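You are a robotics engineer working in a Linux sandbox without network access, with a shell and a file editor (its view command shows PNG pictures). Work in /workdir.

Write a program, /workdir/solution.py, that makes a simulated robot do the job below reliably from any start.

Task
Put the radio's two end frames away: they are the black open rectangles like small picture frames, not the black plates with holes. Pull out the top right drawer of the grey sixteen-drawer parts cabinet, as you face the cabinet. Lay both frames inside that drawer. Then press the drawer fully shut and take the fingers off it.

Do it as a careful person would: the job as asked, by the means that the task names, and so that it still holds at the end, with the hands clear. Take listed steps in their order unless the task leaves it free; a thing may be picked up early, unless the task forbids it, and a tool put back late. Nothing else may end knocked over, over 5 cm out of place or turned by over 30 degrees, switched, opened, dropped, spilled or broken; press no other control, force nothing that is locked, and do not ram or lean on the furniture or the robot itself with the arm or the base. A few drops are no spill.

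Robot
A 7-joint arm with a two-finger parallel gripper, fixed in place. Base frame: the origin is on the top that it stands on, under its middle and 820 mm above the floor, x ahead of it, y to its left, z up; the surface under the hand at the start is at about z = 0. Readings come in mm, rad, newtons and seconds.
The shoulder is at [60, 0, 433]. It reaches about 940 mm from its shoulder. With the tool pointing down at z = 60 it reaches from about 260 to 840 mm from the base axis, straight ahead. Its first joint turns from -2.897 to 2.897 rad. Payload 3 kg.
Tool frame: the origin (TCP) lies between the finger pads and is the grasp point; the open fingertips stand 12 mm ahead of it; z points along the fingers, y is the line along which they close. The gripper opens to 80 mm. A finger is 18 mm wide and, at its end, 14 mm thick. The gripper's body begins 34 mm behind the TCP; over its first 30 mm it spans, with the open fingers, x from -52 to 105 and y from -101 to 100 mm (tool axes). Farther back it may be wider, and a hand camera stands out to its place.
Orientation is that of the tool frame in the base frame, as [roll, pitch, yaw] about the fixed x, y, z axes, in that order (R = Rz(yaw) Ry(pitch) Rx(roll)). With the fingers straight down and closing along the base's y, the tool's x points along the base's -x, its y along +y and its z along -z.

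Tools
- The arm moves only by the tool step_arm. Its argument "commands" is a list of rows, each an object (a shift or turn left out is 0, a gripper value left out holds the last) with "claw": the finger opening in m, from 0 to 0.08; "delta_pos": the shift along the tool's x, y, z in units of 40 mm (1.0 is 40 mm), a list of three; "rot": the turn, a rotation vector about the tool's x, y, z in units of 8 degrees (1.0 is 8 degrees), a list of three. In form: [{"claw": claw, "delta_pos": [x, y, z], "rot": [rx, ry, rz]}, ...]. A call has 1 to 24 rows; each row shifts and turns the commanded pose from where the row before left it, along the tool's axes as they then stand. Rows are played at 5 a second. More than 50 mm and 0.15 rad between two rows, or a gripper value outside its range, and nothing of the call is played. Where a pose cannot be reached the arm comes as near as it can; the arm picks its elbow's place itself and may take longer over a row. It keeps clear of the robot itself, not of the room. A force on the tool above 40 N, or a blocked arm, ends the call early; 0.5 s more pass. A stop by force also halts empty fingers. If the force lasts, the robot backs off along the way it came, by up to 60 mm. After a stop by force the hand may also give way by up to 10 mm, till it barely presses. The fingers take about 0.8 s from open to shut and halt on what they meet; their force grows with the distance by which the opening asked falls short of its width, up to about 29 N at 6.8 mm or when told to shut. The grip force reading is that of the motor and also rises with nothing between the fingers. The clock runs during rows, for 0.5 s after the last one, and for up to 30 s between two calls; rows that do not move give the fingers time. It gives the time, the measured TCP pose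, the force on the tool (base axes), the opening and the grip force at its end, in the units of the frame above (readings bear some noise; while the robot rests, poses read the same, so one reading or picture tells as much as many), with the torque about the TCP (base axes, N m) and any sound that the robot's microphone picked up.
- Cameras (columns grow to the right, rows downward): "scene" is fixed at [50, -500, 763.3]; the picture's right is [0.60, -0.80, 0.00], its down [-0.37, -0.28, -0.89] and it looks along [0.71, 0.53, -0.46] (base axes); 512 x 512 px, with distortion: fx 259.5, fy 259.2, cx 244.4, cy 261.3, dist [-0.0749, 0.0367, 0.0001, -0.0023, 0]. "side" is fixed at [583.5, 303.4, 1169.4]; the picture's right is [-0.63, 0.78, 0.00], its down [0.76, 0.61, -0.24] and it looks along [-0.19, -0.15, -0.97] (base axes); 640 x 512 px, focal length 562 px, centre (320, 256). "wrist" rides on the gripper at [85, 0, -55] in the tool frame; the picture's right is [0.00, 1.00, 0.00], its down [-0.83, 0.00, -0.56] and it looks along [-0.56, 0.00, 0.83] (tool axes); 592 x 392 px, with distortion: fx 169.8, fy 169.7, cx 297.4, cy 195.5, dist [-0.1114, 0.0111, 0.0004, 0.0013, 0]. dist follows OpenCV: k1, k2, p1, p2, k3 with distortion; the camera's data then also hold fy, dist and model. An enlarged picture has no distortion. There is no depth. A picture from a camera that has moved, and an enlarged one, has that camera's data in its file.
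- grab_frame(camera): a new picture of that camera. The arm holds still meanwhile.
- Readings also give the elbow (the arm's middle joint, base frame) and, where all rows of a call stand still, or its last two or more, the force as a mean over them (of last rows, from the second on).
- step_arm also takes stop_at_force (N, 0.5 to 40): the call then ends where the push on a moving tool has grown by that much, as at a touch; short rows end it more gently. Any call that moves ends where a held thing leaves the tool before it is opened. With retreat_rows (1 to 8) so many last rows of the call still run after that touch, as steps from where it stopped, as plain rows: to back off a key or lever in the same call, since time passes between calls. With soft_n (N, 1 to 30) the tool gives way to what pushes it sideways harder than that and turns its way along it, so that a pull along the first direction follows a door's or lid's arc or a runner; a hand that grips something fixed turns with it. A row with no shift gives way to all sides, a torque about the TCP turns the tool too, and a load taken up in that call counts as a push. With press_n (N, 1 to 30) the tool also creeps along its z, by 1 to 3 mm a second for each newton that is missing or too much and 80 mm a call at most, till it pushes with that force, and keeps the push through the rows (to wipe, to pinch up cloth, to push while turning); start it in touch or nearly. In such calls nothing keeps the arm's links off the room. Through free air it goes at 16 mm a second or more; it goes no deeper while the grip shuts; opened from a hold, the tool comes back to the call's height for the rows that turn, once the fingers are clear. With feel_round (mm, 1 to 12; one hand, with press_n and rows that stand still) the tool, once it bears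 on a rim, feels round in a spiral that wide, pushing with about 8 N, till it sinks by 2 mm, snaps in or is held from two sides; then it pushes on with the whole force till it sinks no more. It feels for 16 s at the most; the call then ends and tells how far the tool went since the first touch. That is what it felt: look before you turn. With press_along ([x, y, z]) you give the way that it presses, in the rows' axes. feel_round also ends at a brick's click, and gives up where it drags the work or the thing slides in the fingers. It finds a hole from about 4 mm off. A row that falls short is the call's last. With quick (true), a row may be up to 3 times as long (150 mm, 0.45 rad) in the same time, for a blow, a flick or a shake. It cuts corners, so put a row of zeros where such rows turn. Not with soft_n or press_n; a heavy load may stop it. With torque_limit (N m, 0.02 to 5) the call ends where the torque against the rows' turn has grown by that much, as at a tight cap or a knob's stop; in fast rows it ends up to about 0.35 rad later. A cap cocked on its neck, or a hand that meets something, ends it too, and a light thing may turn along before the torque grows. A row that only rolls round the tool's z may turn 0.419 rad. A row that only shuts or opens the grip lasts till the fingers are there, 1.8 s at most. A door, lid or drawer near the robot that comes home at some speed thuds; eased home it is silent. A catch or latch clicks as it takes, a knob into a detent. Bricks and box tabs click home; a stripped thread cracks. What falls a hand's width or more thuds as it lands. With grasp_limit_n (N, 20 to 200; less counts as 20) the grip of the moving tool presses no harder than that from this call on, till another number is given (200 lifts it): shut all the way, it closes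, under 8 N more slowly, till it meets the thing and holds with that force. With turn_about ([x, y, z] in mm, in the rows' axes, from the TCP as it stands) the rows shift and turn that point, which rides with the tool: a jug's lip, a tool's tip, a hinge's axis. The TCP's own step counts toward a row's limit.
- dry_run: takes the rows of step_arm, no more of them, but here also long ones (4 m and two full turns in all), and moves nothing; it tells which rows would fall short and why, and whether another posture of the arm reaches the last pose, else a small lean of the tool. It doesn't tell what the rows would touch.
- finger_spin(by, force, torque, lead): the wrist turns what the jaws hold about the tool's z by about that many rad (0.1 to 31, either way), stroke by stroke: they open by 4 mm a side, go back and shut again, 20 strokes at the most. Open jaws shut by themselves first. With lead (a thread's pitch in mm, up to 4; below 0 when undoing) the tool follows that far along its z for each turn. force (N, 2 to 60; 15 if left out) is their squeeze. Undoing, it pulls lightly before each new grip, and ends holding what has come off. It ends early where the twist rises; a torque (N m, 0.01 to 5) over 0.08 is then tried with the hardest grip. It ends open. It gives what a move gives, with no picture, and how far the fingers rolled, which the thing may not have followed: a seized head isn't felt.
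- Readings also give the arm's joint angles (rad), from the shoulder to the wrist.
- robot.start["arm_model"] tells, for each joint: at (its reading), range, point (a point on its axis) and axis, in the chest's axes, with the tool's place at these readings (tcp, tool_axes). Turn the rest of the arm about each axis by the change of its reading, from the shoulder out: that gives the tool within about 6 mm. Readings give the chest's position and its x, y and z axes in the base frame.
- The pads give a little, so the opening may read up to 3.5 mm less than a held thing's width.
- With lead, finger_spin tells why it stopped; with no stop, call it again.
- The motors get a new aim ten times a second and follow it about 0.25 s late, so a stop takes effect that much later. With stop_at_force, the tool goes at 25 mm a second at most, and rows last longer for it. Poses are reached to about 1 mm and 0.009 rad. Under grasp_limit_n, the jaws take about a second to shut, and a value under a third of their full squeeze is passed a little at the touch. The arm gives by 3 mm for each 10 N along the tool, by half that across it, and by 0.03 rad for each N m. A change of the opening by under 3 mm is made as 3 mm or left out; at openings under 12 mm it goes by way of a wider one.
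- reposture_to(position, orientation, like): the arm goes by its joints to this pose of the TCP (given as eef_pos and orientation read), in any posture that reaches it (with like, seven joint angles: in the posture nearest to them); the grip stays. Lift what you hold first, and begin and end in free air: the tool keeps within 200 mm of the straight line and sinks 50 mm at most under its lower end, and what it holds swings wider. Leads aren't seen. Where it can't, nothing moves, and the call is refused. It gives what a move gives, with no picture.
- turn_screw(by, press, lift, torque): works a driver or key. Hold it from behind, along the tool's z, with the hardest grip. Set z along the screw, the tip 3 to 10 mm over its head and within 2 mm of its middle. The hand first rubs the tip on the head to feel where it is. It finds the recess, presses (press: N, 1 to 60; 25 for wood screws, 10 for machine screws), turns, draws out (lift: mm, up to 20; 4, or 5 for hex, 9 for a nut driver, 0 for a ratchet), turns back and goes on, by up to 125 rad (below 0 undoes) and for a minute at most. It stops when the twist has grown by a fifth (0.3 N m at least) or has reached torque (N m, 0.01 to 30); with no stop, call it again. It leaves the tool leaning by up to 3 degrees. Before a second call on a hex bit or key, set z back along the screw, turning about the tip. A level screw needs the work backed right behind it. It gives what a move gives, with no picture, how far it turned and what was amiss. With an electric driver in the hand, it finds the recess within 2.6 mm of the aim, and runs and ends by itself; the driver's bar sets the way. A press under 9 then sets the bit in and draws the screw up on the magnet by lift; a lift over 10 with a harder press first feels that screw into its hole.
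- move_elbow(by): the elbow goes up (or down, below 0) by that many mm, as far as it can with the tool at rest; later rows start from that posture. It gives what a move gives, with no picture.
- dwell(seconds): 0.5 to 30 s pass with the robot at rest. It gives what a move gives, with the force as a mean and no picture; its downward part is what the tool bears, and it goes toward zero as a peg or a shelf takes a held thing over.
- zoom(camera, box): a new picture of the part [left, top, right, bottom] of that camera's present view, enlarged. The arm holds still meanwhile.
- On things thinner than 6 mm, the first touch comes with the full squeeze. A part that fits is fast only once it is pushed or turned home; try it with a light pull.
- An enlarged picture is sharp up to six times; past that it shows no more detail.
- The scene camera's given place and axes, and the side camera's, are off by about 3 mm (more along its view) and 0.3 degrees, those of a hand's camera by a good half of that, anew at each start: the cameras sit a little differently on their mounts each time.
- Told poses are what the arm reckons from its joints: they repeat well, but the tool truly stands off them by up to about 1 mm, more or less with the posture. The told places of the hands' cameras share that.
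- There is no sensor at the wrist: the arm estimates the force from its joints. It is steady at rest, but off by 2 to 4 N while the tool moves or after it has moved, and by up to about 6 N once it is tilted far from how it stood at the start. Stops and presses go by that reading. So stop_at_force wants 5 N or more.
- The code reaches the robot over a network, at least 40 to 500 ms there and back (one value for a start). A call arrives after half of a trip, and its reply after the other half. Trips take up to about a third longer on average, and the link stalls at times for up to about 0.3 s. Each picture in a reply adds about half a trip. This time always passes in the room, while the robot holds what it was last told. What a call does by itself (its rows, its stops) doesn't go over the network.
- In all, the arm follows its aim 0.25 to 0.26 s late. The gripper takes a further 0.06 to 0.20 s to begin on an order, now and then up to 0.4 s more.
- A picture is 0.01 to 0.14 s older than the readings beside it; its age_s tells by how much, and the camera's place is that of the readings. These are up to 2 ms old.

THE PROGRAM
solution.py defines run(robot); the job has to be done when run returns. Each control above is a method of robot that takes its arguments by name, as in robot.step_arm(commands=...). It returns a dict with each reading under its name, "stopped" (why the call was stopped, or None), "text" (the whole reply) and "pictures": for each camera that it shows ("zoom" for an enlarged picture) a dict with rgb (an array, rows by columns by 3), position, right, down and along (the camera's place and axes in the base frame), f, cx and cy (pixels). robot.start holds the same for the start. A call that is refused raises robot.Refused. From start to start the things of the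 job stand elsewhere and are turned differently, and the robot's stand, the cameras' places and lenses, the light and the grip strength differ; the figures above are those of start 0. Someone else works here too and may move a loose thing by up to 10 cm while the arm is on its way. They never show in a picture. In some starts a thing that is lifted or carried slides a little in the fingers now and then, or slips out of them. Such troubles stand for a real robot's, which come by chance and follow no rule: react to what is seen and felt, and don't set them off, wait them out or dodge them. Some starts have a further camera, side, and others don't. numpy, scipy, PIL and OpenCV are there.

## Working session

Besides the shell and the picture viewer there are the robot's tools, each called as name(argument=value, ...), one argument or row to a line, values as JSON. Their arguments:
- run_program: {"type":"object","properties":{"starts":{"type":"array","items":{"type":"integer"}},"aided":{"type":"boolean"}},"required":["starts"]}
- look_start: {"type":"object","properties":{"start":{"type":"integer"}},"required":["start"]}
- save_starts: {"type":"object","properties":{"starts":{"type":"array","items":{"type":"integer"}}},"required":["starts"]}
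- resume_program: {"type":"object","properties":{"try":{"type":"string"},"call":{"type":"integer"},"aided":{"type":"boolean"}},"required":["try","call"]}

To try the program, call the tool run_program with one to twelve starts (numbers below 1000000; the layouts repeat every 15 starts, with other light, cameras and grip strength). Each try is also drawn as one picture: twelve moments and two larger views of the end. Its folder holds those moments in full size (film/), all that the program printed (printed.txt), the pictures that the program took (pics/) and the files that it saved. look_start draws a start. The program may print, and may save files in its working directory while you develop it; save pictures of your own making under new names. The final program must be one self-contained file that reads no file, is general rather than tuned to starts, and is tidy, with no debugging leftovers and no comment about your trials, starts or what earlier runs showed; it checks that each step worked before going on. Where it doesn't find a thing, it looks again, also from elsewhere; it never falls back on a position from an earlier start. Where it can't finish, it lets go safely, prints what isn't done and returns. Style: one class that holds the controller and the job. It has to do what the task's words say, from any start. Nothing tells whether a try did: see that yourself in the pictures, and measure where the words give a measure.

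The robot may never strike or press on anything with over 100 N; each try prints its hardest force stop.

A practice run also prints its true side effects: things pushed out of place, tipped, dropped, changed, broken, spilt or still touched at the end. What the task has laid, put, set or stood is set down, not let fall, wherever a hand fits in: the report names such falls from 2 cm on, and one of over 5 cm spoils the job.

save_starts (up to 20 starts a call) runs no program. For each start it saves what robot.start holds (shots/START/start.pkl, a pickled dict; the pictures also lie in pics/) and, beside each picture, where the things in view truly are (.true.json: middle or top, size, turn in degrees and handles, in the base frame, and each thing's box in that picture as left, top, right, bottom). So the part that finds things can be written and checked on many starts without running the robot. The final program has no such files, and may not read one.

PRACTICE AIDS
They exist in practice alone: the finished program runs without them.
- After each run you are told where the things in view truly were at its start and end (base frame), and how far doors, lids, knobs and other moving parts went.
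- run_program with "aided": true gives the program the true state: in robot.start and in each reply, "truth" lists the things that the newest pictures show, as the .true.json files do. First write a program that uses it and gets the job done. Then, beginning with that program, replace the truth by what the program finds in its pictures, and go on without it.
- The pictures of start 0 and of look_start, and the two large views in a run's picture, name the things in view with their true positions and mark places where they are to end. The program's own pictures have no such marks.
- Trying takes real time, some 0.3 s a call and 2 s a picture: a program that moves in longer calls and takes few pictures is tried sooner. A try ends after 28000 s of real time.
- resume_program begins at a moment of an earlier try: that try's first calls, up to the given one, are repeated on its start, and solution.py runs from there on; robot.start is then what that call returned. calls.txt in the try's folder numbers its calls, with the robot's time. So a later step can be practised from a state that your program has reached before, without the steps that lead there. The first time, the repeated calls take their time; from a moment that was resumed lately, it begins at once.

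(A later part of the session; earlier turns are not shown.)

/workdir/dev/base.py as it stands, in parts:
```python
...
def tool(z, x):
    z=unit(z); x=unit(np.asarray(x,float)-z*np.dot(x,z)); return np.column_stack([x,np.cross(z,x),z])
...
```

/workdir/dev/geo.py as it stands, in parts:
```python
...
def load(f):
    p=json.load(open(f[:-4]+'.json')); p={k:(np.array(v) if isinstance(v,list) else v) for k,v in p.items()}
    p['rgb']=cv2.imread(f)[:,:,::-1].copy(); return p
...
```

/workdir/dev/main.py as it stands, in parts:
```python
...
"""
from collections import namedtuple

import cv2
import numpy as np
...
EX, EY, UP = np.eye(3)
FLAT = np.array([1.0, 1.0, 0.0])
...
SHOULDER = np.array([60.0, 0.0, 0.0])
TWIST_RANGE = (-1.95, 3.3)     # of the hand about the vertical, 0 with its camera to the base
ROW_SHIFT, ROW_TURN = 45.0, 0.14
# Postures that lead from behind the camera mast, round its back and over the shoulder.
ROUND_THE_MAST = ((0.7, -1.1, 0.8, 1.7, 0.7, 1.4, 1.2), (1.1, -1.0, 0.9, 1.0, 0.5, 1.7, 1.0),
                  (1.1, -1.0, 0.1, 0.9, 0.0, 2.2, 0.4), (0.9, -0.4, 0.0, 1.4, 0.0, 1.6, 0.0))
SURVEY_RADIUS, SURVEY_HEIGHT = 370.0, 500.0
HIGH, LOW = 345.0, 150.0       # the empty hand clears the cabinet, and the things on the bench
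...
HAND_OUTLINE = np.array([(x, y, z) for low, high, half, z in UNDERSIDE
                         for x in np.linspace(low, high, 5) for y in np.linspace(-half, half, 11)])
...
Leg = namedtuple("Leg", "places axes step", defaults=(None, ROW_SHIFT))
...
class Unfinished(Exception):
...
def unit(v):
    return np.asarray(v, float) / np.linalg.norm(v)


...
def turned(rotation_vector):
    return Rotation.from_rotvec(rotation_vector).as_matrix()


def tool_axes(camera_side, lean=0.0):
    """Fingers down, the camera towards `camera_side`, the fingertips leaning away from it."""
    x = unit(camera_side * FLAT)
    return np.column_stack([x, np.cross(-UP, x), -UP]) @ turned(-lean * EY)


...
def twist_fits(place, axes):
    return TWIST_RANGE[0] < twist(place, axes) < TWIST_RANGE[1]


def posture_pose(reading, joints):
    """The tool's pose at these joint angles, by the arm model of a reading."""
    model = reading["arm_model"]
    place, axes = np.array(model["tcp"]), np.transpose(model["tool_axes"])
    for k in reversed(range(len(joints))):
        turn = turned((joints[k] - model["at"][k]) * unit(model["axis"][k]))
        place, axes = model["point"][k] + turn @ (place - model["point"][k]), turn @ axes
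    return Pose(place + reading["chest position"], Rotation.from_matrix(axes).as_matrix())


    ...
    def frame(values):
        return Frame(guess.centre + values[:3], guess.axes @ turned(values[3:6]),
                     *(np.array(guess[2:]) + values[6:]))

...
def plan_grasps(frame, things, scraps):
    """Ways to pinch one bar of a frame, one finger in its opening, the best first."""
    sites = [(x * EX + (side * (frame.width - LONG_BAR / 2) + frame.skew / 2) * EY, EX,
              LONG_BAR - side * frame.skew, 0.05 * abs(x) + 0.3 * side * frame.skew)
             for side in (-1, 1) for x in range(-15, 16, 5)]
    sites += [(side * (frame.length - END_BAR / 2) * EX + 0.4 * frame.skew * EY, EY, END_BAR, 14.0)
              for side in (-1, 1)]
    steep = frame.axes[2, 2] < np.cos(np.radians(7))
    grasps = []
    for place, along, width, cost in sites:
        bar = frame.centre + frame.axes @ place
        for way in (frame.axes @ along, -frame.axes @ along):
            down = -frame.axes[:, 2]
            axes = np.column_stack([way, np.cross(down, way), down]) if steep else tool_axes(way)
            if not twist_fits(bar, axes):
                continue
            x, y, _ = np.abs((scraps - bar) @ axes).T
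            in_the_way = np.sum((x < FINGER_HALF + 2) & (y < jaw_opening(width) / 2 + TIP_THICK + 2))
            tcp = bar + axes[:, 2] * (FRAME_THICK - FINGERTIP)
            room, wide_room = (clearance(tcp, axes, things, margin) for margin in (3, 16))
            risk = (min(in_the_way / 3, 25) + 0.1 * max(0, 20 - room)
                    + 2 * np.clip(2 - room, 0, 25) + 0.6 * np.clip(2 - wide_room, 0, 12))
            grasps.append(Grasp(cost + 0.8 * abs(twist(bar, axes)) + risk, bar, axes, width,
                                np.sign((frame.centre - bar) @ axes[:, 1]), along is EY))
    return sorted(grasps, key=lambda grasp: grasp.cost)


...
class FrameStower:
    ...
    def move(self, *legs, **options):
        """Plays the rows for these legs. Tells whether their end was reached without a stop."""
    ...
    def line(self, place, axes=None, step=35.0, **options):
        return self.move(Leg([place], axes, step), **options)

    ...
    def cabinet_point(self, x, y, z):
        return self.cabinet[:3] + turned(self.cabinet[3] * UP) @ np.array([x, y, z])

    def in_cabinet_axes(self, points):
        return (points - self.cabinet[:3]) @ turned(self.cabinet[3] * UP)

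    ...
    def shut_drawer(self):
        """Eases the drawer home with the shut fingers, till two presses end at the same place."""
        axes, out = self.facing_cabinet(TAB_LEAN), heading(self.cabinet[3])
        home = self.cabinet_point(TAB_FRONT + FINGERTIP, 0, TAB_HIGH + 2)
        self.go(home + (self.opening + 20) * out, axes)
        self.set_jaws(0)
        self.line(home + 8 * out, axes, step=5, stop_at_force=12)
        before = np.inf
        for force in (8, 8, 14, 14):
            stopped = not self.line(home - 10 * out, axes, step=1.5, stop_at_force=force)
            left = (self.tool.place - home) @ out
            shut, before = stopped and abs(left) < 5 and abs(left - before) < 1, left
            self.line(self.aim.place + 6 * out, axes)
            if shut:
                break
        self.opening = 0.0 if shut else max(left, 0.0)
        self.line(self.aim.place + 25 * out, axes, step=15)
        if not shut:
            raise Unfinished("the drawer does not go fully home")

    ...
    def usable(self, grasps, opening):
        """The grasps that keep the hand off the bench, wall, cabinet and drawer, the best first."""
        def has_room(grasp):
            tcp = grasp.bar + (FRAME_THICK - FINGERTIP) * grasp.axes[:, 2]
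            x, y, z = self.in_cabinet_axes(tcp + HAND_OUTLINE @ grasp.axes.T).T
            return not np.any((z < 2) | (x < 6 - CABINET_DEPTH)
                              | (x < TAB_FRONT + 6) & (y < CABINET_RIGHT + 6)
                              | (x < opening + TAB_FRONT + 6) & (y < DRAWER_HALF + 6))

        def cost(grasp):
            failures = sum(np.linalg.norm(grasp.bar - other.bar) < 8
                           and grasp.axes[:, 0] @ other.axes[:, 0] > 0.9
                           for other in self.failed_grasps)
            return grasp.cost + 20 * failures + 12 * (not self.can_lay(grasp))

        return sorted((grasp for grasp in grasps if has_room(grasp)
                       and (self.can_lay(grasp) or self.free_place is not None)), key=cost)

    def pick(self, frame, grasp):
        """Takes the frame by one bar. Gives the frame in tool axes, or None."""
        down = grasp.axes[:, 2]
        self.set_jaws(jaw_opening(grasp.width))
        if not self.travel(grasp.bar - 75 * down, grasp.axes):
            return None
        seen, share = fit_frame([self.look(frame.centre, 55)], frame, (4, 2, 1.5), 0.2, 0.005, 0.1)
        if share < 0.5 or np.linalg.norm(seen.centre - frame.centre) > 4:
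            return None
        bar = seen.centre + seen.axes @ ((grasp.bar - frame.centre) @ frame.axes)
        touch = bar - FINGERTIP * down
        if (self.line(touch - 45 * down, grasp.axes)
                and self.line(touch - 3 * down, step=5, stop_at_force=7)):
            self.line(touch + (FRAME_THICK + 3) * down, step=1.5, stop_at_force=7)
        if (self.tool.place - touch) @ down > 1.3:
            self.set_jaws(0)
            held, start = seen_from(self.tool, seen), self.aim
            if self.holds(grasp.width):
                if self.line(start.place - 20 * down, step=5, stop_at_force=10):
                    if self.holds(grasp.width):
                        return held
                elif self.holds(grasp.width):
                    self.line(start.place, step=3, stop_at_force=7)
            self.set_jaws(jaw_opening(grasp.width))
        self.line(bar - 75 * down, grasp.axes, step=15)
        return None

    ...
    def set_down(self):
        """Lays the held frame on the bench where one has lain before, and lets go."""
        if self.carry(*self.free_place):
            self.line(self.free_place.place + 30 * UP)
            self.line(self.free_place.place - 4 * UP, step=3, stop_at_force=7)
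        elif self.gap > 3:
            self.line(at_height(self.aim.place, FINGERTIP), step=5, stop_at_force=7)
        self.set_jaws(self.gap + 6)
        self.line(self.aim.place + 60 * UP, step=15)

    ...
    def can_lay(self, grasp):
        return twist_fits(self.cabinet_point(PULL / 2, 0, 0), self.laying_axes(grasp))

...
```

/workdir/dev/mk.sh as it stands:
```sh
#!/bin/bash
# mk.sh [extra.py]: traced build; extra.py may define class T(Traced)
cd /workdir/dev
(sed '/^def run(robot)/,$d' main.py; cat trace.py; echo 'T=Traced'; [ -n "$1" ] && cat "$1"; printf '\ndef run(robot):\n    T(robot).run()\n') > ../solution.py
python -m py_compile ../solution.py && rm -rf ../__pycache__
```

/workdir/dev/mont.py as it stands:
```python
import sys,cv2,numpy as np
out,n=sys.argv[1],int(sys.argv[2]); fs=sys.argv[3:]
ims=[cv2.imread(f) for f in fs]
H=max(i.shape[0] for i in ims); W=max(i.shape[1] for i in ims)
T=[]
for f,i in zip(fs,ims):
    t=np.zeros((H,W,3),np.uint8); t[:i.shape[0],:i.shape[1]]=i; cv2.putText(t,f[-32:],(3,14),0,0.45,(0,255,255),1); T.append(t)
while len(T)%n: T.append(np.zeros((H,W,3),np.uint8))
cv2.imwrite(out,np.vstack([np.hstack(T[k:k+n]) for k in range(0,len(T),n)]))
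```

resume_program(
  try="024_start47",
  call=209,
  aided=true,
)

```text
start 47: the program ran to its end; ended at 455 s after 96 calls; force stops 8, the hardest at 40 N; side effects: none; picture: runs/026_start47/film.png
truly, at the start (base frame, mm): top right parts cabinet drawer middle [212.0, 728.0, 248.0], slid to 0.0 (shut 0.0, open 125.0); end frame middle [406.0, 185.0, 4.0], turned -42.0 degrees; top right parts cabinet drawer inside top [213.0, 729.0, 231.0], turned -45.0 degrees; end frame middle [471.0, 281.0, 3.0], turned 148.0 degrees
truly, at the end (base frame, mm): top right parts cabinet drawer middle [126.0, 641.0, 248.0], slid to 122.3 (shut 0.0, open 125.0); end frame middle [109.0, 646.0, 233.0], turned -135.0 degrees; top right parts cabinet drawer inside top [127.0, 643.0, 231.0], turned -45.0 degrees; end frame middle [472.0, 281.0, 3.0], turned 148.0 degrees; adapter cord middle [501.0, 237.0, 3.0]; mains adapter middle [353.0, 354.0, 13.0], turned -97.0 degrees; clear screw box lid middle [325.0, 252.0, 56.0], turned to 95.0 degrees (shut 0.0, open 175.0); long screw middle [332.0, 211.0, 4.0], turned -35.0 degrees; long screw middle [339.0, 198.0, 4.0], turned -54.0 degrees; panel screw middle [318.0, 235.0, 5.0], turned -20.0 degrees; long screw middle [335.0, 200.0, 4.0], turned -52.0 degrees; panel screw middle [319.0, 230.0, 5.0], turned 5.0 degrees; cover screw middle [379.0, 155.0, 4.0], turned -45.0 degrees; panel screw middle [313.0, 240.0, 5.0], turned -45.0 degrees; cover screw middle [384.0, 151.0, 4.0], turned -5.0 degrees; thin hex nut middle [447.0, 133.0, 3.0], turned -15.0 degrees
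truly, parts that move: top right parts cabinet drawer slides from 0 (shut) to 125 (open) mm: 0 at the start, 0 to 122.3 on the way, 122.3 at the end; clear screw box lid turns from 0 (shut) to 175 (open) degrees: 95 at the start, 95 to 95 on the way, 95 at the end
1.0 [(12.5, 14.8, []), (12.3, 14.8, []), (12.5, 14.8, []), (12.2, 14.8, []), (12.3, 14.8, []), (12.1, 14.8, []), (12.4, 14.8, []), (12.5, 14.8, []), (12.5, 14.8, []), (12.5, 14.8, []), (12.4, 14.8, []), (12.4, 14.8, []), (12.4, 14.8, []), (12.3, 14.8, [])] ['stops so far: 1, the hardest at 40 N']
1.5 [(12.4, 14.8, []), (12.5, 17.4, []), (12.5, 17.4, ['40']), (12.5, 17.4, []), (12.4, 17.4, ['40']), (12.3, 17.4, []), (12.5, 17.4, ['40']), (12.5, 17.4, []), (12.4, 17.4, []), (12.5, 15.2, []), (12.7, 15.2, []), (12.6, 15.2, []), (12.3, 15.2, ['40']), (12.7, 15.2, ['40'])] ['stops so far: 6, the hardest at 40 N']
3 [(12.3, 15.2, []), (12.5, 15.2, ['40']), (12.5, 15.2, []), (12.3, 15.2, ['40']), (12.6, 15.2, []), (12.2, 15.2, []), (12.4, 15.2, []), (12.2, 15.2, []), (12.4, 15.2, []), (12.5, 15.2, [])] ['stops so far: 8, the hardest at 40 N']
5 [(12.4, 15.2, []), (12.5, 15.2, []), (12.5, 15.2, []), (12.5, 15.2, ['40']), (12.4, 15.2, []), (12.4, 15.2, []), (12.3, 15.2, []), (12.3, 15.2, []), (12.5, 15.2, []), (12.2, 15.2, [])] ['stops so far: 9, the hardest at 40 N']
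```

```bash
cd /workdir; cat > solution.py <<'EOF'
import numpy as np, re
def run(robot):
    print(robot.start['text'][:900])
    for c in ('scene','side','wrist'):
        try: robot.grab_frame(camera=c)
        except Exception as e: print(c,e)
    print(robot.dry_run(commands=[{"delta_pos":[0,0,15/40]}])['text'][:600])
    print(robot.start.get('arm_model'))
EOF
```

```text
(no output)
```

resume_program(
  try="024_start12",
  call=227,
  aided=true,
)

```text
start 12: the program ran to its end; ended at 319 s after 4 calls; force stops 0; side effects: none; picture: runs/027_start12/film.png
truly, at the start (base frame, mm): top right parts cabinet drawer middle [665.0, 364.0, 248.0], slid to 0.0 (shut 0.0, open 125.0); end frame middle [418.0, -156.0, 4.0], turned -87.0 degrees; end frame middle [588.0, -33.0, 3.0], turned -88.0 degrees; top third parts cabinet drawer middle [665.0, 461.0, 248.0], slid to 0.0 (shut 0.0, open 125.0)
truly, at the end (base frame, mm): top right parts cabinet drawer middle [549.0, 364.0, 248.0], slid to 116.4 (shut 0.0, open 125.0); end frame middle [591.0, 141.0, 8.0], turned 169.0 degrees; top right parts cabinet drawer inside top [550.0, 364.0, 231.0], turned -90.0 degrees; end frame middle [559.0, 360.0, 233.0], turned 0.0 degrees; charger's contact lid middle [529.0, 235.0, 67.0], turned to -0.0 degrees (shut 0.0, open 110.0); cell charger cord middle [597.0, 134.0, 12.0]; AA cell charger middle [518.0, 235.0, 31.0], turned -90.0 degrees; clear nut tub middle [491.0, 84.0, 12.0], turned -91.0 degrees; thin hex nut middle [492.0, 84.0, 2.0], turned -40.0 degrees; thin hex nut middle [475.0, 102.0, 2.0], turned -6.0 degrees; thin hex nut middle [509.0, 67.0, 2.0], turned -23.0 degrees; thin hex nut middle [473.0, 84.0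, 2.0], turned -57.0 degrees; thin hex nut middle [491.0, 66.0, 2.0], turned -74.0 degrees; cell charger plug middle [687.0, 60.0, 36.0], turned -90.0 degrees; thin hex nut middle [473.0, 66.0, 2.0], turned -91.0 degrees; knurled coax adapter middle [417.0, 115.0, 8.0], turned -121.0 degrees
truly, parts that move: top right parts cabinet drawer slides from 0 (shut) to 125 (open) mm: 0 at the start, 0 to 122.2 on the way, 116.4 at the end; top third parts cabinet drawer slides from 0 (shut) to 125 (open) mm: 0 at the start, 0 to 0 on the way, 0 at the end; top second parts cabinet drawer slides from 0 (shut) to 125 (open) mm: 0 at the start, 0 to 0 on the way, 0 at the end; second third parts cabinet drawer slides from 0 (shut) to 125 (open) mm: 0 at the start, 0 to 0 on the way, 0 at the end; second right parts cabinet drawer slides from 0 (shut) to 125 (open) mm: 0 at the start, 0 to 0 on the way, 0 at the end; second second parts cabinet drawer slides from 0 (shut) to 125 (open) mm: 0 at the start, 0 to 0 on the way, 0 at the end; top left parts cabinet drawer slides from 0 (shut) to 125 (open) mm: 0 at the start, 0 to 0 on the way, 0 at the end; third third parts cabinet drawer slides from 0 (shut) to 125 (open) mm: 0 at the start, 0 to 0 on the way, 0 at the end
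time: 318.4
eef_pos: [574.1, 169.0, 93.9]
orientation: [-3.062, 0.115, 2.944]
contact_force: [0.0, 0.8, -0.7]
ft_torque: [-0.11, -0.07, 0.05]
finger_gap: 16.1
grip_force: 0.1
joint angles: [0.897, 0.724, -0.463, 2.19, 0.59, 0.297, 0.18]
elbow: [254.1, 184.0, 620.8]
joints allow a turn about the tool's z of: [2.269, -5.061]
the forearm leant on something, up to 19 N
chest position: [-0.1, -0.1, 432.9]
chest axes: [[1.0, 0.0, 0.0], [0.0, 1.0, 0.0], [0.0, 0.0, 1.0]]
stops so far: 1
stopped in row 4: the arm was blocked; the commanded pose is now the measured one
every row is in reach
{'at': [0.60179, -0.35186, 0.03386, 2.14937, 0.01047, 1.34425, 0.63129], 'range': [[-2.86234, 2.86234], [-1.72788, 1.72788], [-2.86234, 2.86234], [0.10472, 3.03687], [-2.86234, 2.86234], [-0.57596, 3.12414], [-3.64774, 2.07694]], 'point': [[60.0, 0.0, 0.0], [60.0, 0.0, 0.0], [-29.8, -61.7, 296.7], [32.4, -15.5, 325.1], [349.0, 216.9, 319.1], [349.0, 216.9, 319.1], [420.1, 268.7, 212.1]], 'axis': [[0.0, 0.0, 1.0], [-0.5661, 0.8243, 0.0], [-0.2841, -0.1951, 0.9387], [-0.592, 0.8058, -0.0117], [0.7868, 0.5748, -0.2249], [-0.5902, 0.8073, -0.0014], [0.0006, -0.0013, -1.0]], 'slides': [False, False, False, False, False, False, False], 'tcp': [420.1, 268.6, 112.1], 'tool_axes': [[-1.0, 0.0, -0.0006], [0.0, 1.0, -0.0013], [0.0006, -0.0013, -1.0]]}
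```

```bash
cd /workdir; ls runs/027_start12/pics runs/027_start12/film; python dev/mont.py dev/m.png 3 runs/027_start12/pics/*.png
```

```text
runs/027_start12/film:
00_0s.png
01_23s.png
02_51s.png
03_70s.png
04_88s.png
05_114s.png
06_136s.png
07_171s.png
08_202s.png
09_238s.png
10_299s.png
11_319s.png

runs/027_start12/pics:
264_scene.json
264_scene.png
265_side.json
265_side.png
266_wrist.json
266_wrist.png
```

View /workdir/dev/m.png

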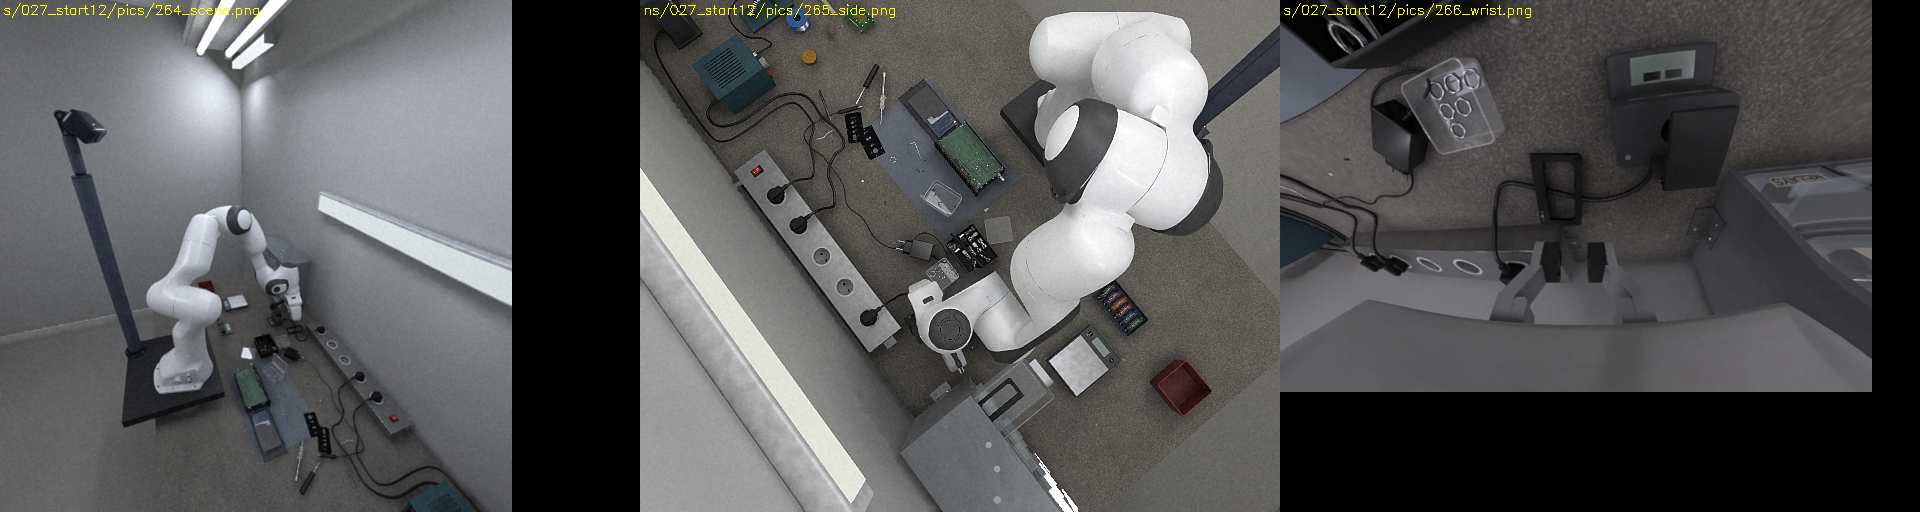

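```bash
cd /workdir; ls shots | tr '\n' ' '; ls shots/14 shots/14/pics; python - <<'EOF'
import json,glob,numpy as np,os
for d in sorted(glob.glob('shots/*'),key=lambda s:int(s.split('/')[1])):
    things={}
    for f in glob.glob(d+'/**/*.true.json',recursive=True):
        j=json.load(open(f))
        for t in (j if isinstance(j,list) else j.get('things',[])):
            if t['name'].startswith('top right parts cabinet drawer'): things[t['name']]=t
    print(d,{k[-10:]:(v.get('centre') or v.get('top'),v.get('turn') or v.get('yaw')) for k,v in things.items()})
EOF
cat dev/geo.py | head -30
```

```text
0 1 10 11 112 12 127 13 14 142 15 16 17 18 19 2 3 32 37 4 40 41 47 48 5 52 55 56 6 63 67 7 70 78 8 82 85 9 93 97 shots/14:
pics
start.pkl

shots/14/pics:
000_scene.json
000_scene.png
000_scene.true.json
000_side.json
000_side.png
000_side.true.json
000_wrist.json
000_wrist.png
000_wrist.true.json
shots/0 {'net drawer': ([665.0, 415.0, 248.0], None)}
shots/1 {'net drawer': ([247.0, 693.0, 248.0], None), 'wer inside': ([249.0, 694.0, 231.0], -45.0)}
shots/2 {'net drawer': ([212.0, 728.0, 248.0], None), 'wer inside': ([213.0, 729.0, 231.0], -45.0)}
shots/3 {'net drawer': ([141.0, 799.0, 248.0], None)}
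shots/4 {'net drawer': ([665.0, 364.0, 248.0], None)}
shots/5 {'net drawer': ([665.0, 365.0, 248.0], None)}
shots/6 {'net drawer': ([247.0, 693.0, 248.0], None)}
shots/7 {'net drawer': ([212.0, 728.0, 248.0], None), 'wer inside': ([213.0, 729.0, 231.0], -45.0)}
shots/8 {'net drawer': ([247.0, 693.0, 248.0], None)}
shots/9 {'net drawer': ([665.0, 364.0, 248.0], None)}
shots/10 {'net drawer': ([177.0, 763.0, 248.0], None), 'wer inside': ([178.0, 764.0, 231.0], -45.0)}
shots/11 {'net drawer': ([283.0, 657.0, 248.0], None)}
shots/12 {'net drawer': ([665.0, 364.0, 248.0], None)}
shots/13 {'net drawer': ([665.0, 364.0, 248.0], None)}
shots/14 {'net drawer': ([665.0, 364.0, 248.0], None)}
shots/15 {'net drawer': ([665.0, 415.0, 248.0], None), 'wer inside': ([667.0, 415.0, 231.0], -90.0)}
shots/16 {'net drawer': ([247.0, 693.0, 248.0], None), 'wer inside': ([249.0, 694.0, 231.0], -45.0)}
shots/17 {'net drawer': ([212.0, 728.0, 248.0], None)}
shots/18 {'net drawer': ([141.0, 799.0, 248.0], None), 'wer inside': ([143.0, 800.0, 231.0], -45.0)}
shots/19 {'net drawer': ([665.0, 364.0, 248.0], None)}
shots/32 {'net drawer': ([212.0, 728.0, 248.0], None), 'wer inside': ([213.0, 729.0, 231.0], -45.0)}
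shots/37 {'net drawer': ([212.0, 728.0, 248.0], None)}
shots/40 {'net drawer': ([177.0, 763.0, 248.0], None), 'wer inside': ([178.0, 764.0, 231.0], -45.0)}
shots/41 {'net drawer': ([283.0, 657.0, 248.0], None)}
shots/47 {'net drawer': ([212.0, 728.0, 248.0], None), 'wer inside': ([213.0, 729.0, 231.0], -45.0)}
shots/48 {'net drawer': ([142.0, 799.0, 248.0], None)}
shots/52 {'net drawer': ([212.0, 728.0, 248.0], None)}
shots/55 {'net drawer': ([177.0, 763.0, 248.0], None), 'wer inside': ([178.0, 764.0, 231.0], -45.0)}
shots/56 {'net drawer': ([283.0, 657.0, 248.0], None), 'wer inside': ([284.0, 658.0, 231.0], -45.0)}
shots/63 {'net drawer': ([141.0, 799.0, 248.0], None)}
shots/67 {'net drawer': ([212.0, 728.0, 248.0], None)}
shots/70 {'net drawer': ([177.0, 763.0, 248.0], None)}
shots/78 {'net drawer': ([141.0, 799.0, 248.0], None)}
shots/82 {'net drawer': ([212.0, 728.0, 248.0], None)}
shots/85 {'net drawer': ([177.0, 763.0, 248.0], None)}
shots/93 {'net drawer': ([142.0, 799.0, 248.0], None)}
shots/97 {'net drawer': ([212.0, 728.0, 248.0], None)}
shots/112 {'net drawer': ([212.0, 728.0, 248.0], None)}
shots/127 {'net drawer': ([212.0, 728.0, 248.0], None)}
shots/142 {'net drawer': ([212.0, 728.0, 248.0], None), 'wer inside': ([213.0, 729.0, 231.0], -45.0)}
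import numpy as np, cv2, pickle, json
from scipy.spatial.transform import Rotation as Rot
def project(pic,P):
    d=np.asarray(P,float)-np.asarray(pic['position'])
    z=d@np.asarray(pic['along']); zz=np.maximum(z,1e-6)
    x=d@np.asarray(pic['right'])/zz; y=d@np.asarray(pic['down'])/zz
    if pic.get('dist') is not None:
        k1,k2,p1,p2,k3=pic['dist']; r=x*x+y*y; g=1+k1*r+k2*r*r
        x,y=x*g+2*p1*x*y+p2*(r+2*x*x),y*g+p1*(r+2*y*y)+2*p2*x*y
    return pic['cx']+pic['f']*x,pic['cy']+pic.get('fy',pic['f'])*y
def load(f):
    p=json.load(open(f[:-4]+'.json')); p={k:(np.array(v) if isinstance(v,list) else v) for k,v in p.items()}
    p['rgb']=cv2.imread(f)[:,:,::-1].copy(); return p
def ortho(pic,o,ex,ey,xr,yr,s,grid=10,gain=1):
    xs=np.arange(xr[0],xr[1],1/s); ys=np.arange(yr[0],yr[1],1/s)
    P=np.asarray(o,float)+xs[None,:,None]*np.asarray(ex,float)+ys[:,None,None]*np.asarray(ey,float)
    u,v=project(pic,P)
    im=cv2.remap(pic['rgb'][:,:,::-1].copy(),u.astype('f4'),v.astype('f4'),cv2.INTER_CUBIC)
    im=np.clip(im*float(gain),0,255).astype('u1')
    if grid:
        ov=im.copy()
        for g in range(int(np.ceil(xr[0]/grid))*grid,int(xr[1]),grid):
            k=int(round((g-xr[0])*s)); cv2.line(ov,(k,0),(k,im.shape[0]),(0,0,255) if g==0 else (0,200,0),1); cv2.putText(im,str(g),(k+1,10),0,0.33,(0,255,255),1); cv2.putText(ov,str(g),(k+1,10),0,0.33,(0,255,255),1)
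        for g in range(int(np.ceil(yr[0]/grid))*grid,int(yr[1]),grid):
            k=int(round((g-yr[0])*s)); cv2.line(ov,(0,k),(im.shape[1],k),(0,0,255) if g==0 else (0,200,0),1); cv2.putText(im,str(g),(1,k-1),0,0.33,(0,255,255),1); cv2.putText(ov,str(g),(1,k-1),0,0.33,(0,255,255),1)
        im=cv2.addWeighted(im,0.75,ov,0.25,0)
    return im
```

```bash
cd /workdir; cat > dev/wm.py <<'EOF'
import sys; sys.path.insert(0,'/workdir/dev')
import pickle, numpy as np
from main import *
def chain(reading,q):
    m=reading['arm_model']; P=[np.array(p,float) for p in m['point']]; A=[unit(a) for a in m['axis']]
    for k in reversed(range(7)):
        T=turned((q[k]-m['at'][k])*A[k])
        for j in range(k+1,7): P[j]=P[k]+T@(P[j]-P[k]); A[j]=T@A[j]
    return np.array(P)+reading['chest position'],np.array(A)
def wrist_points(W,a6,a5):
    pts=[]
    b=np.cross(a6,a5)
    for t in np.linspace(0,2*np.pi,16,endpoint=False):
        r=np.cos(t)*a5+np.sin(t)*b
        for y,rad in ((-52,40),(-30,52),(40,52),(80,55),(110,52),(130,40)): pts.append(W+y*a6+rad*r)
    for z in (50,100,150):
        for x in (-35,35): pts.append(W+(128-0.25*max(z-50,0))*a6-z*a5+x*b)
    return np.array(pts)
def boxdist(p,lo,hi):
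    d=np.maximum(np.maximum(np.array(lo)-p,p-np.array(hi)),-1e9); out=np.linalg.norm(np.maximum(d,0),axis=1)
    return np.where(out>0,out,d.max(axis=1)).min()
def clear(pts,cab,opening):
    p=(pts-cab[:3])@turned(cab[3]*UP)
    return min(boxdist(p,(0,-43,231),(opening,43,290)),boxdist(p,(opening,-28,260),(opening+17,28,266))),boxdist(p,(-156,-343,0),(0,52.5,299))
if __name__=='__main__':
    s=pickle.load(open('shots/12/start.pkl','rb'))
    P,A=chain(s,[0.897, 0.724, -0.463, 2.19, 0.59, 0.297, 0.18])
    cab=np.array([592.5,364.5,0,np.pi]); print(P[5],A[5],A[4],clear(wrist_points(P[5],A[5],A[4]),cab,116.4))
    for c in ((592.5,415,180),(592.5,364.5,180),(283-51,657-51,225),(247-51,693-51,225),(212-51,728-51,225),(177-51,763-51,225),(141-51,799-51,225)):
        cab=np.array([c[0],c[1],0,np.radians(c[2])]); out=[]
        for x,y,z in ((5,217,110),(5,190,200),(5,217,12),(5,180,12),(5,150,12),(50,217,12),(100,217,12),(200,150,12),(250,50,12)):
            t=cab[:3]+turned(cab[3]*UP)@[x,y,z]; d=unit((t-SHOULDER)*FLAT)
            out.append(np.round(clear(wrist_points(t-88*d+207*UP,np.cross(UP,d),unit(-UP+0.2*d)),cab,122)).astype(int).tolist())
        print(c,out)
EOF
python dev/wm.py
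```

```text
[466.17487033 191.49992242 290.42067656] [ 0.0275197   0.99483821 -0.09767086] [ 0.3849455  -0.10073773 -0.91742513] (np.float64(1.7567141542978177), np.float64(72.40141107155124))
(592.5, 415, 180) [[72, 108], [98, 131], [70, 108], [38, 94], [13, 82], [76, 148], [106, 195], [162, 255], [134, 248]]
(592.5, 364.5, 180) [[64, 98], [92, 123], [62, 98], [31, 84], [6, 76], [65, 137], [94, 185], [155, 258], [137, 253]]
(232, 606, 225) [[55, 86], [86, 114], [54, 86], [22, 72], [-3, 67], [55, 123], [76, 170], [143, 261], [141, 262]]
(196, 642, 225) [[62, 96], [91, 121], [60, 96], [29, 82], [5, 74], [63, 134], [91, 182], [152, 259], [138, 256]]
(161, 677, 225) [[69, 106], [96, 129], [67, 105], [36, 91], [11, 80], [73, 145], [103, 193], [159, 256], [135, 251]]
(126, 712, 225) [[77, 115], [102, 136], [75, 114], [43, 99], [18, 86], [83, 154], [113, 200], [166, 253], [133, 247]]
(90, 748, 225) [[84, 124], [108, 142], [82, 123], [51, 107], [25, 92], [93, 163], [123, 207], [169, 251], [131, 243]]
```

```bash
cd /workdir; cp dev/main.py dev/main_v3.py; python - <<'EOF'
import re
p='dev/main.py'; s=open(p).read()
def rep(a,b,n=1):
    global s
    assert s.count(a)==n,(a,s.count(a)); s=s.replace(a,b)
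rep('''ROW_SHIFT, ROW_TURN = 45.0, 0.14
''','''ROW_SHIFT, ROW_TURN = 45.0, 0.14
# The wrist's housing lies behind the TCP, towards the base, and sticks out to the left.
WRIST_BEHIND, WRIST_INWARD, WRIST_LEFT, WRIST_RADIUS = 207.0, 88.0, 140.0, 55.0
WRIST_SWING = 250.0            # how much farther it swings out per radian of lean to the left
''')
rep('''def posture_pose(''','''def wrist_outline(place, axes):
    """Points across the left end of the wrist's housing with the tool there."""
    out = unit((place - SHOULDER) * FLAT)
    left = np.cross(UP, out)
    reach = WRIST_LEFT + WRIST_SWING * max(0, -axes[:, 2] @ left)
    end = place - WRIST_BEHIND * axes[:, 2] - WRIST_INWARD * out + reach * left
    return np.linspace(end - WRIST_RADIUS * out, end + WRIST_RADIUS * out, 5)


def posture_pose(''')
rep('''    steep = frame.axes[2, 2] < np.cos(np.radians(7))
    grasps = []
    for place, along, width, cost in sites:
        bar = frame.centre + frame.axes @ place
        for way in (frame.axes @ along, -frame.axes @ along):
            down = -frame.axes[:, 2]
            axes = np.column_stack([way, np.cross(down, way), down]) if steep else tool_axes(way)
            if not twist_fits(bar, axes):
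                continue
''','''    down, slant = -frame.axes[:, 2], np.degrees(np.arccos(min(frame.axes[2, 2], 1)))
    grasps = []
    for (place, along, width, cost), turn in product(sites, (-1, 1)):
        bar, way = frame.centre + frame.axes @ place, turn * frame.axes @ along
        square_on = np.column_stack([way, np.cross(down, way), down])
        for axes, misfit, sensible in ((square_on, 0, slant > 7),
                                       (tool_axes(way), 2 * max(0, slant - 7), slant < 20)):
            if not (sensible and twist_fits(bar, axes)):
                continue
''')
rep('''            risk = (min(in_the_way / 3, 25) + 0.1''','''            risk = (misfit + min(in_the_way / 3, 25) + 0.1''')
rep('''from collections import namedtuple
''','''from collections import namedtuple
from itertools import product
''')
rep('''        """The grasps that keep the hand off the bench, wall, cabinet and drawer, the best first."""''',
'''        """The grasps that keep the arm off the bench, wall, cabinet and drawer, the best first."""''')
rep('''            x, y, z = self.in_cabinet_axes(tcp + HAND_OUTLINE @ grasp.axes.T).T
''','''            outline = [*tcp + HAND_OUTLINE @ grasp.axes.T, *wrist_outline(tcp, grasp.axes)]
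            x, y, z = self.in_cabinet_axes(np.array(outline)).T
''')
rep('''* down, step=1.5, stop_at_force=7)''','''* down, step=1, stop_at_force=7)''')
rep('''            self.line(self.free_place.place + 30 * UP)
            self.line(self.free_place.place - 4 * UP, step=3, stop_at_force=7)
''','''            self.line(self.free_place.place + 35 * UP)
            if self.line(self.free_place.place + 10 * UP, step=5, stop_at_force=7):
                self.line(self.free_place.place - 4 * UP, step=1, stop_at_force=7)
''')
rep('''axes, step=1.5, stop_at_force=force)''','''axes, step=1, stop_at_force=force)''')
open(p,'w').write(s)
EOF
cat >> dev/trace.py <<'EOF'

def _chain(reading,q):
    m=reading['arm_model']; P=[np.array(p,float) for p in m['point']]; A=[unit(a) for a in m['axis']]
    for k in reversed(range(7)):
        T=turned((q[k]-m['at'][k])*A[k])
        for j in range(k+1,7): P[j]=P[k]+T@(P[j]-P[k]); A[j]=T@A[j]
    return np.array(P)+reading['chest position'],np.array(A)
def _wrist(W,a6,a5):
    pts=[]; b=np.cross(a6,a5)
    for t in np.linspace(0,2*np.pi,16,endpoint=False):
        r=np.cos(t)*a5+np.sin(t)*b
        for y,rad in ((-52,40),(-30,52),(40,52),(80,55),(110,52),(130,40)): pts.append(W+y*a6+rad*r)
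    return np.array(pts)
def _bd(p,lo,hi):
    d=np.maximum(np.array(lo)-p,p-np.array(hi)); out=np.linalg.norm(np.maximum(d,0),axis=1)
    return np.where(out>0,out,d.max(axis=1)).min()
_Tr=Traced
class Traced(_Tr):
    worst=(999,); j5=0
    def watch(self,reply):
        if getattr(self,'cabinet',None) is not None:
            q=reply['joint angles']; P,A=_chain(self.robot.start,q); p=self.in_cabinet_axes(_wrist(P[5],A[5],A[4]))
            c=min(_bd(p,(0,-43,231),(self.opening+17,43,290)),_bd(p,(-156,-343,0),(0,52.5,299)))
            if c<self.worst[0]: self.worst=(round(c),np.round(self.in_cabinet_axes(np.array(reply['eef_pos']))).tolist(),round(q[4],2))
        for l in reply['text'].splitlines():
            if 'leant' in l or 'thud' in l: self.p('TEXT',reply['text'][6:11],l[:60])
    def read(self,reply):
        self.watch(reply); return super().read(reply)
    def run(self):
        super().run(); self.p('wrist',self.worst)
EOF
cat > dev/exp10.py <<'EOF'
# deliberate drops at given places (cabinet x,y,z of the tool), after the in-hand check
ATTEMPTS=30
class Proxy:
    def __init__(s,r): s.r=r; s.Refused=r.Refused; s.start=r.start; s.truth=[]
    def __getattr__(s,n):
        f=getattr(s.r,n)
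        def g(**k):
            r=f(**k)
            if n=='zoom' and 'truth' in r: s.truth=[t for t in r['truth'] if t['name']=='end frame']
            return r
        return g
class T(Traced):
    def __init__(s,robot):
        super().__init__(Proxy(robot)); s.todo=list(DROPS[int(abs(robot.start['eef_pos'][0])*10)%len(DROPS)]); s.low=999
    def c(s,p): return np.round(s.in_cabinet_axes(np.array(p,float))).astype(int).tolist()
    def check_hold(s,held):
        r=super().check_hold(held)
        if r and s.todo:
            x,y,z=s.todo.pop(0)
            s.move(Leg([s.cabinet_point(56,177,322)]),Leg([s.cabinet_point(x,y,max(z,322))])); s.line(s.cabinet_point(x,y,z))
            s.robot.step_arm(commands=[{'claw':0.03},{}]); s.robot.step_arm(commands=[{'claw':0.0}]); s.p('DROP',x,y,z)
            s.line(s.cabinet_point(x,y,HIGH)); s.drop_at=s.tool.place
            return None
        return r
    def read(s,reply):
        s.low=min(getattr(s,'low',999),reply['eef_pos'][2]); return super().read(reply)
    def inspect(s,place):
        r=FrameStower.inspect(s,place)
        tr=[(s.c(t['centre']),t.get('tilt')) for t in s.robot.truth if t['centre'][2]<225 or t['centre'][2]>245]
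        if r:
            e=min([np.linalg.norm(np.array(t['centre'])+[0,0,2]-r[0].centre) for t in s.robot.truth]+[99])
            s.p('got',s.c(r[0].centre),round(np.degrees(np.arccos(min(1,r[0].axes[2,2])))),tr if e>4 else '')
        else: s.p('NONE',s.c(place),tr)
        return r
    def pick(self,frame,grasp):
        self.low=999; held=FrameStower.pick(self,frame,grasp)
        self.p('\npick c%d w%.0f t%.0f'%(grasp.cost,grasp.width,np.degrees(np.arccos(min(1,-grasp.axes[2,2])))),held.centre[2] if held else 'FAIL z%.1f'%self.low,'' if self.can_lay(grasp) else 'NOLAY')
        return held
DROPS=[[(56,160,322),(56,120,322)]]
EOF
dev/mk.sh exp10.py; tail -5 solution.py
```

```text
        return held
DROPS=[[(56,160,322),(56,120,322)]]

def run(robot):
    T(robot).run()
```

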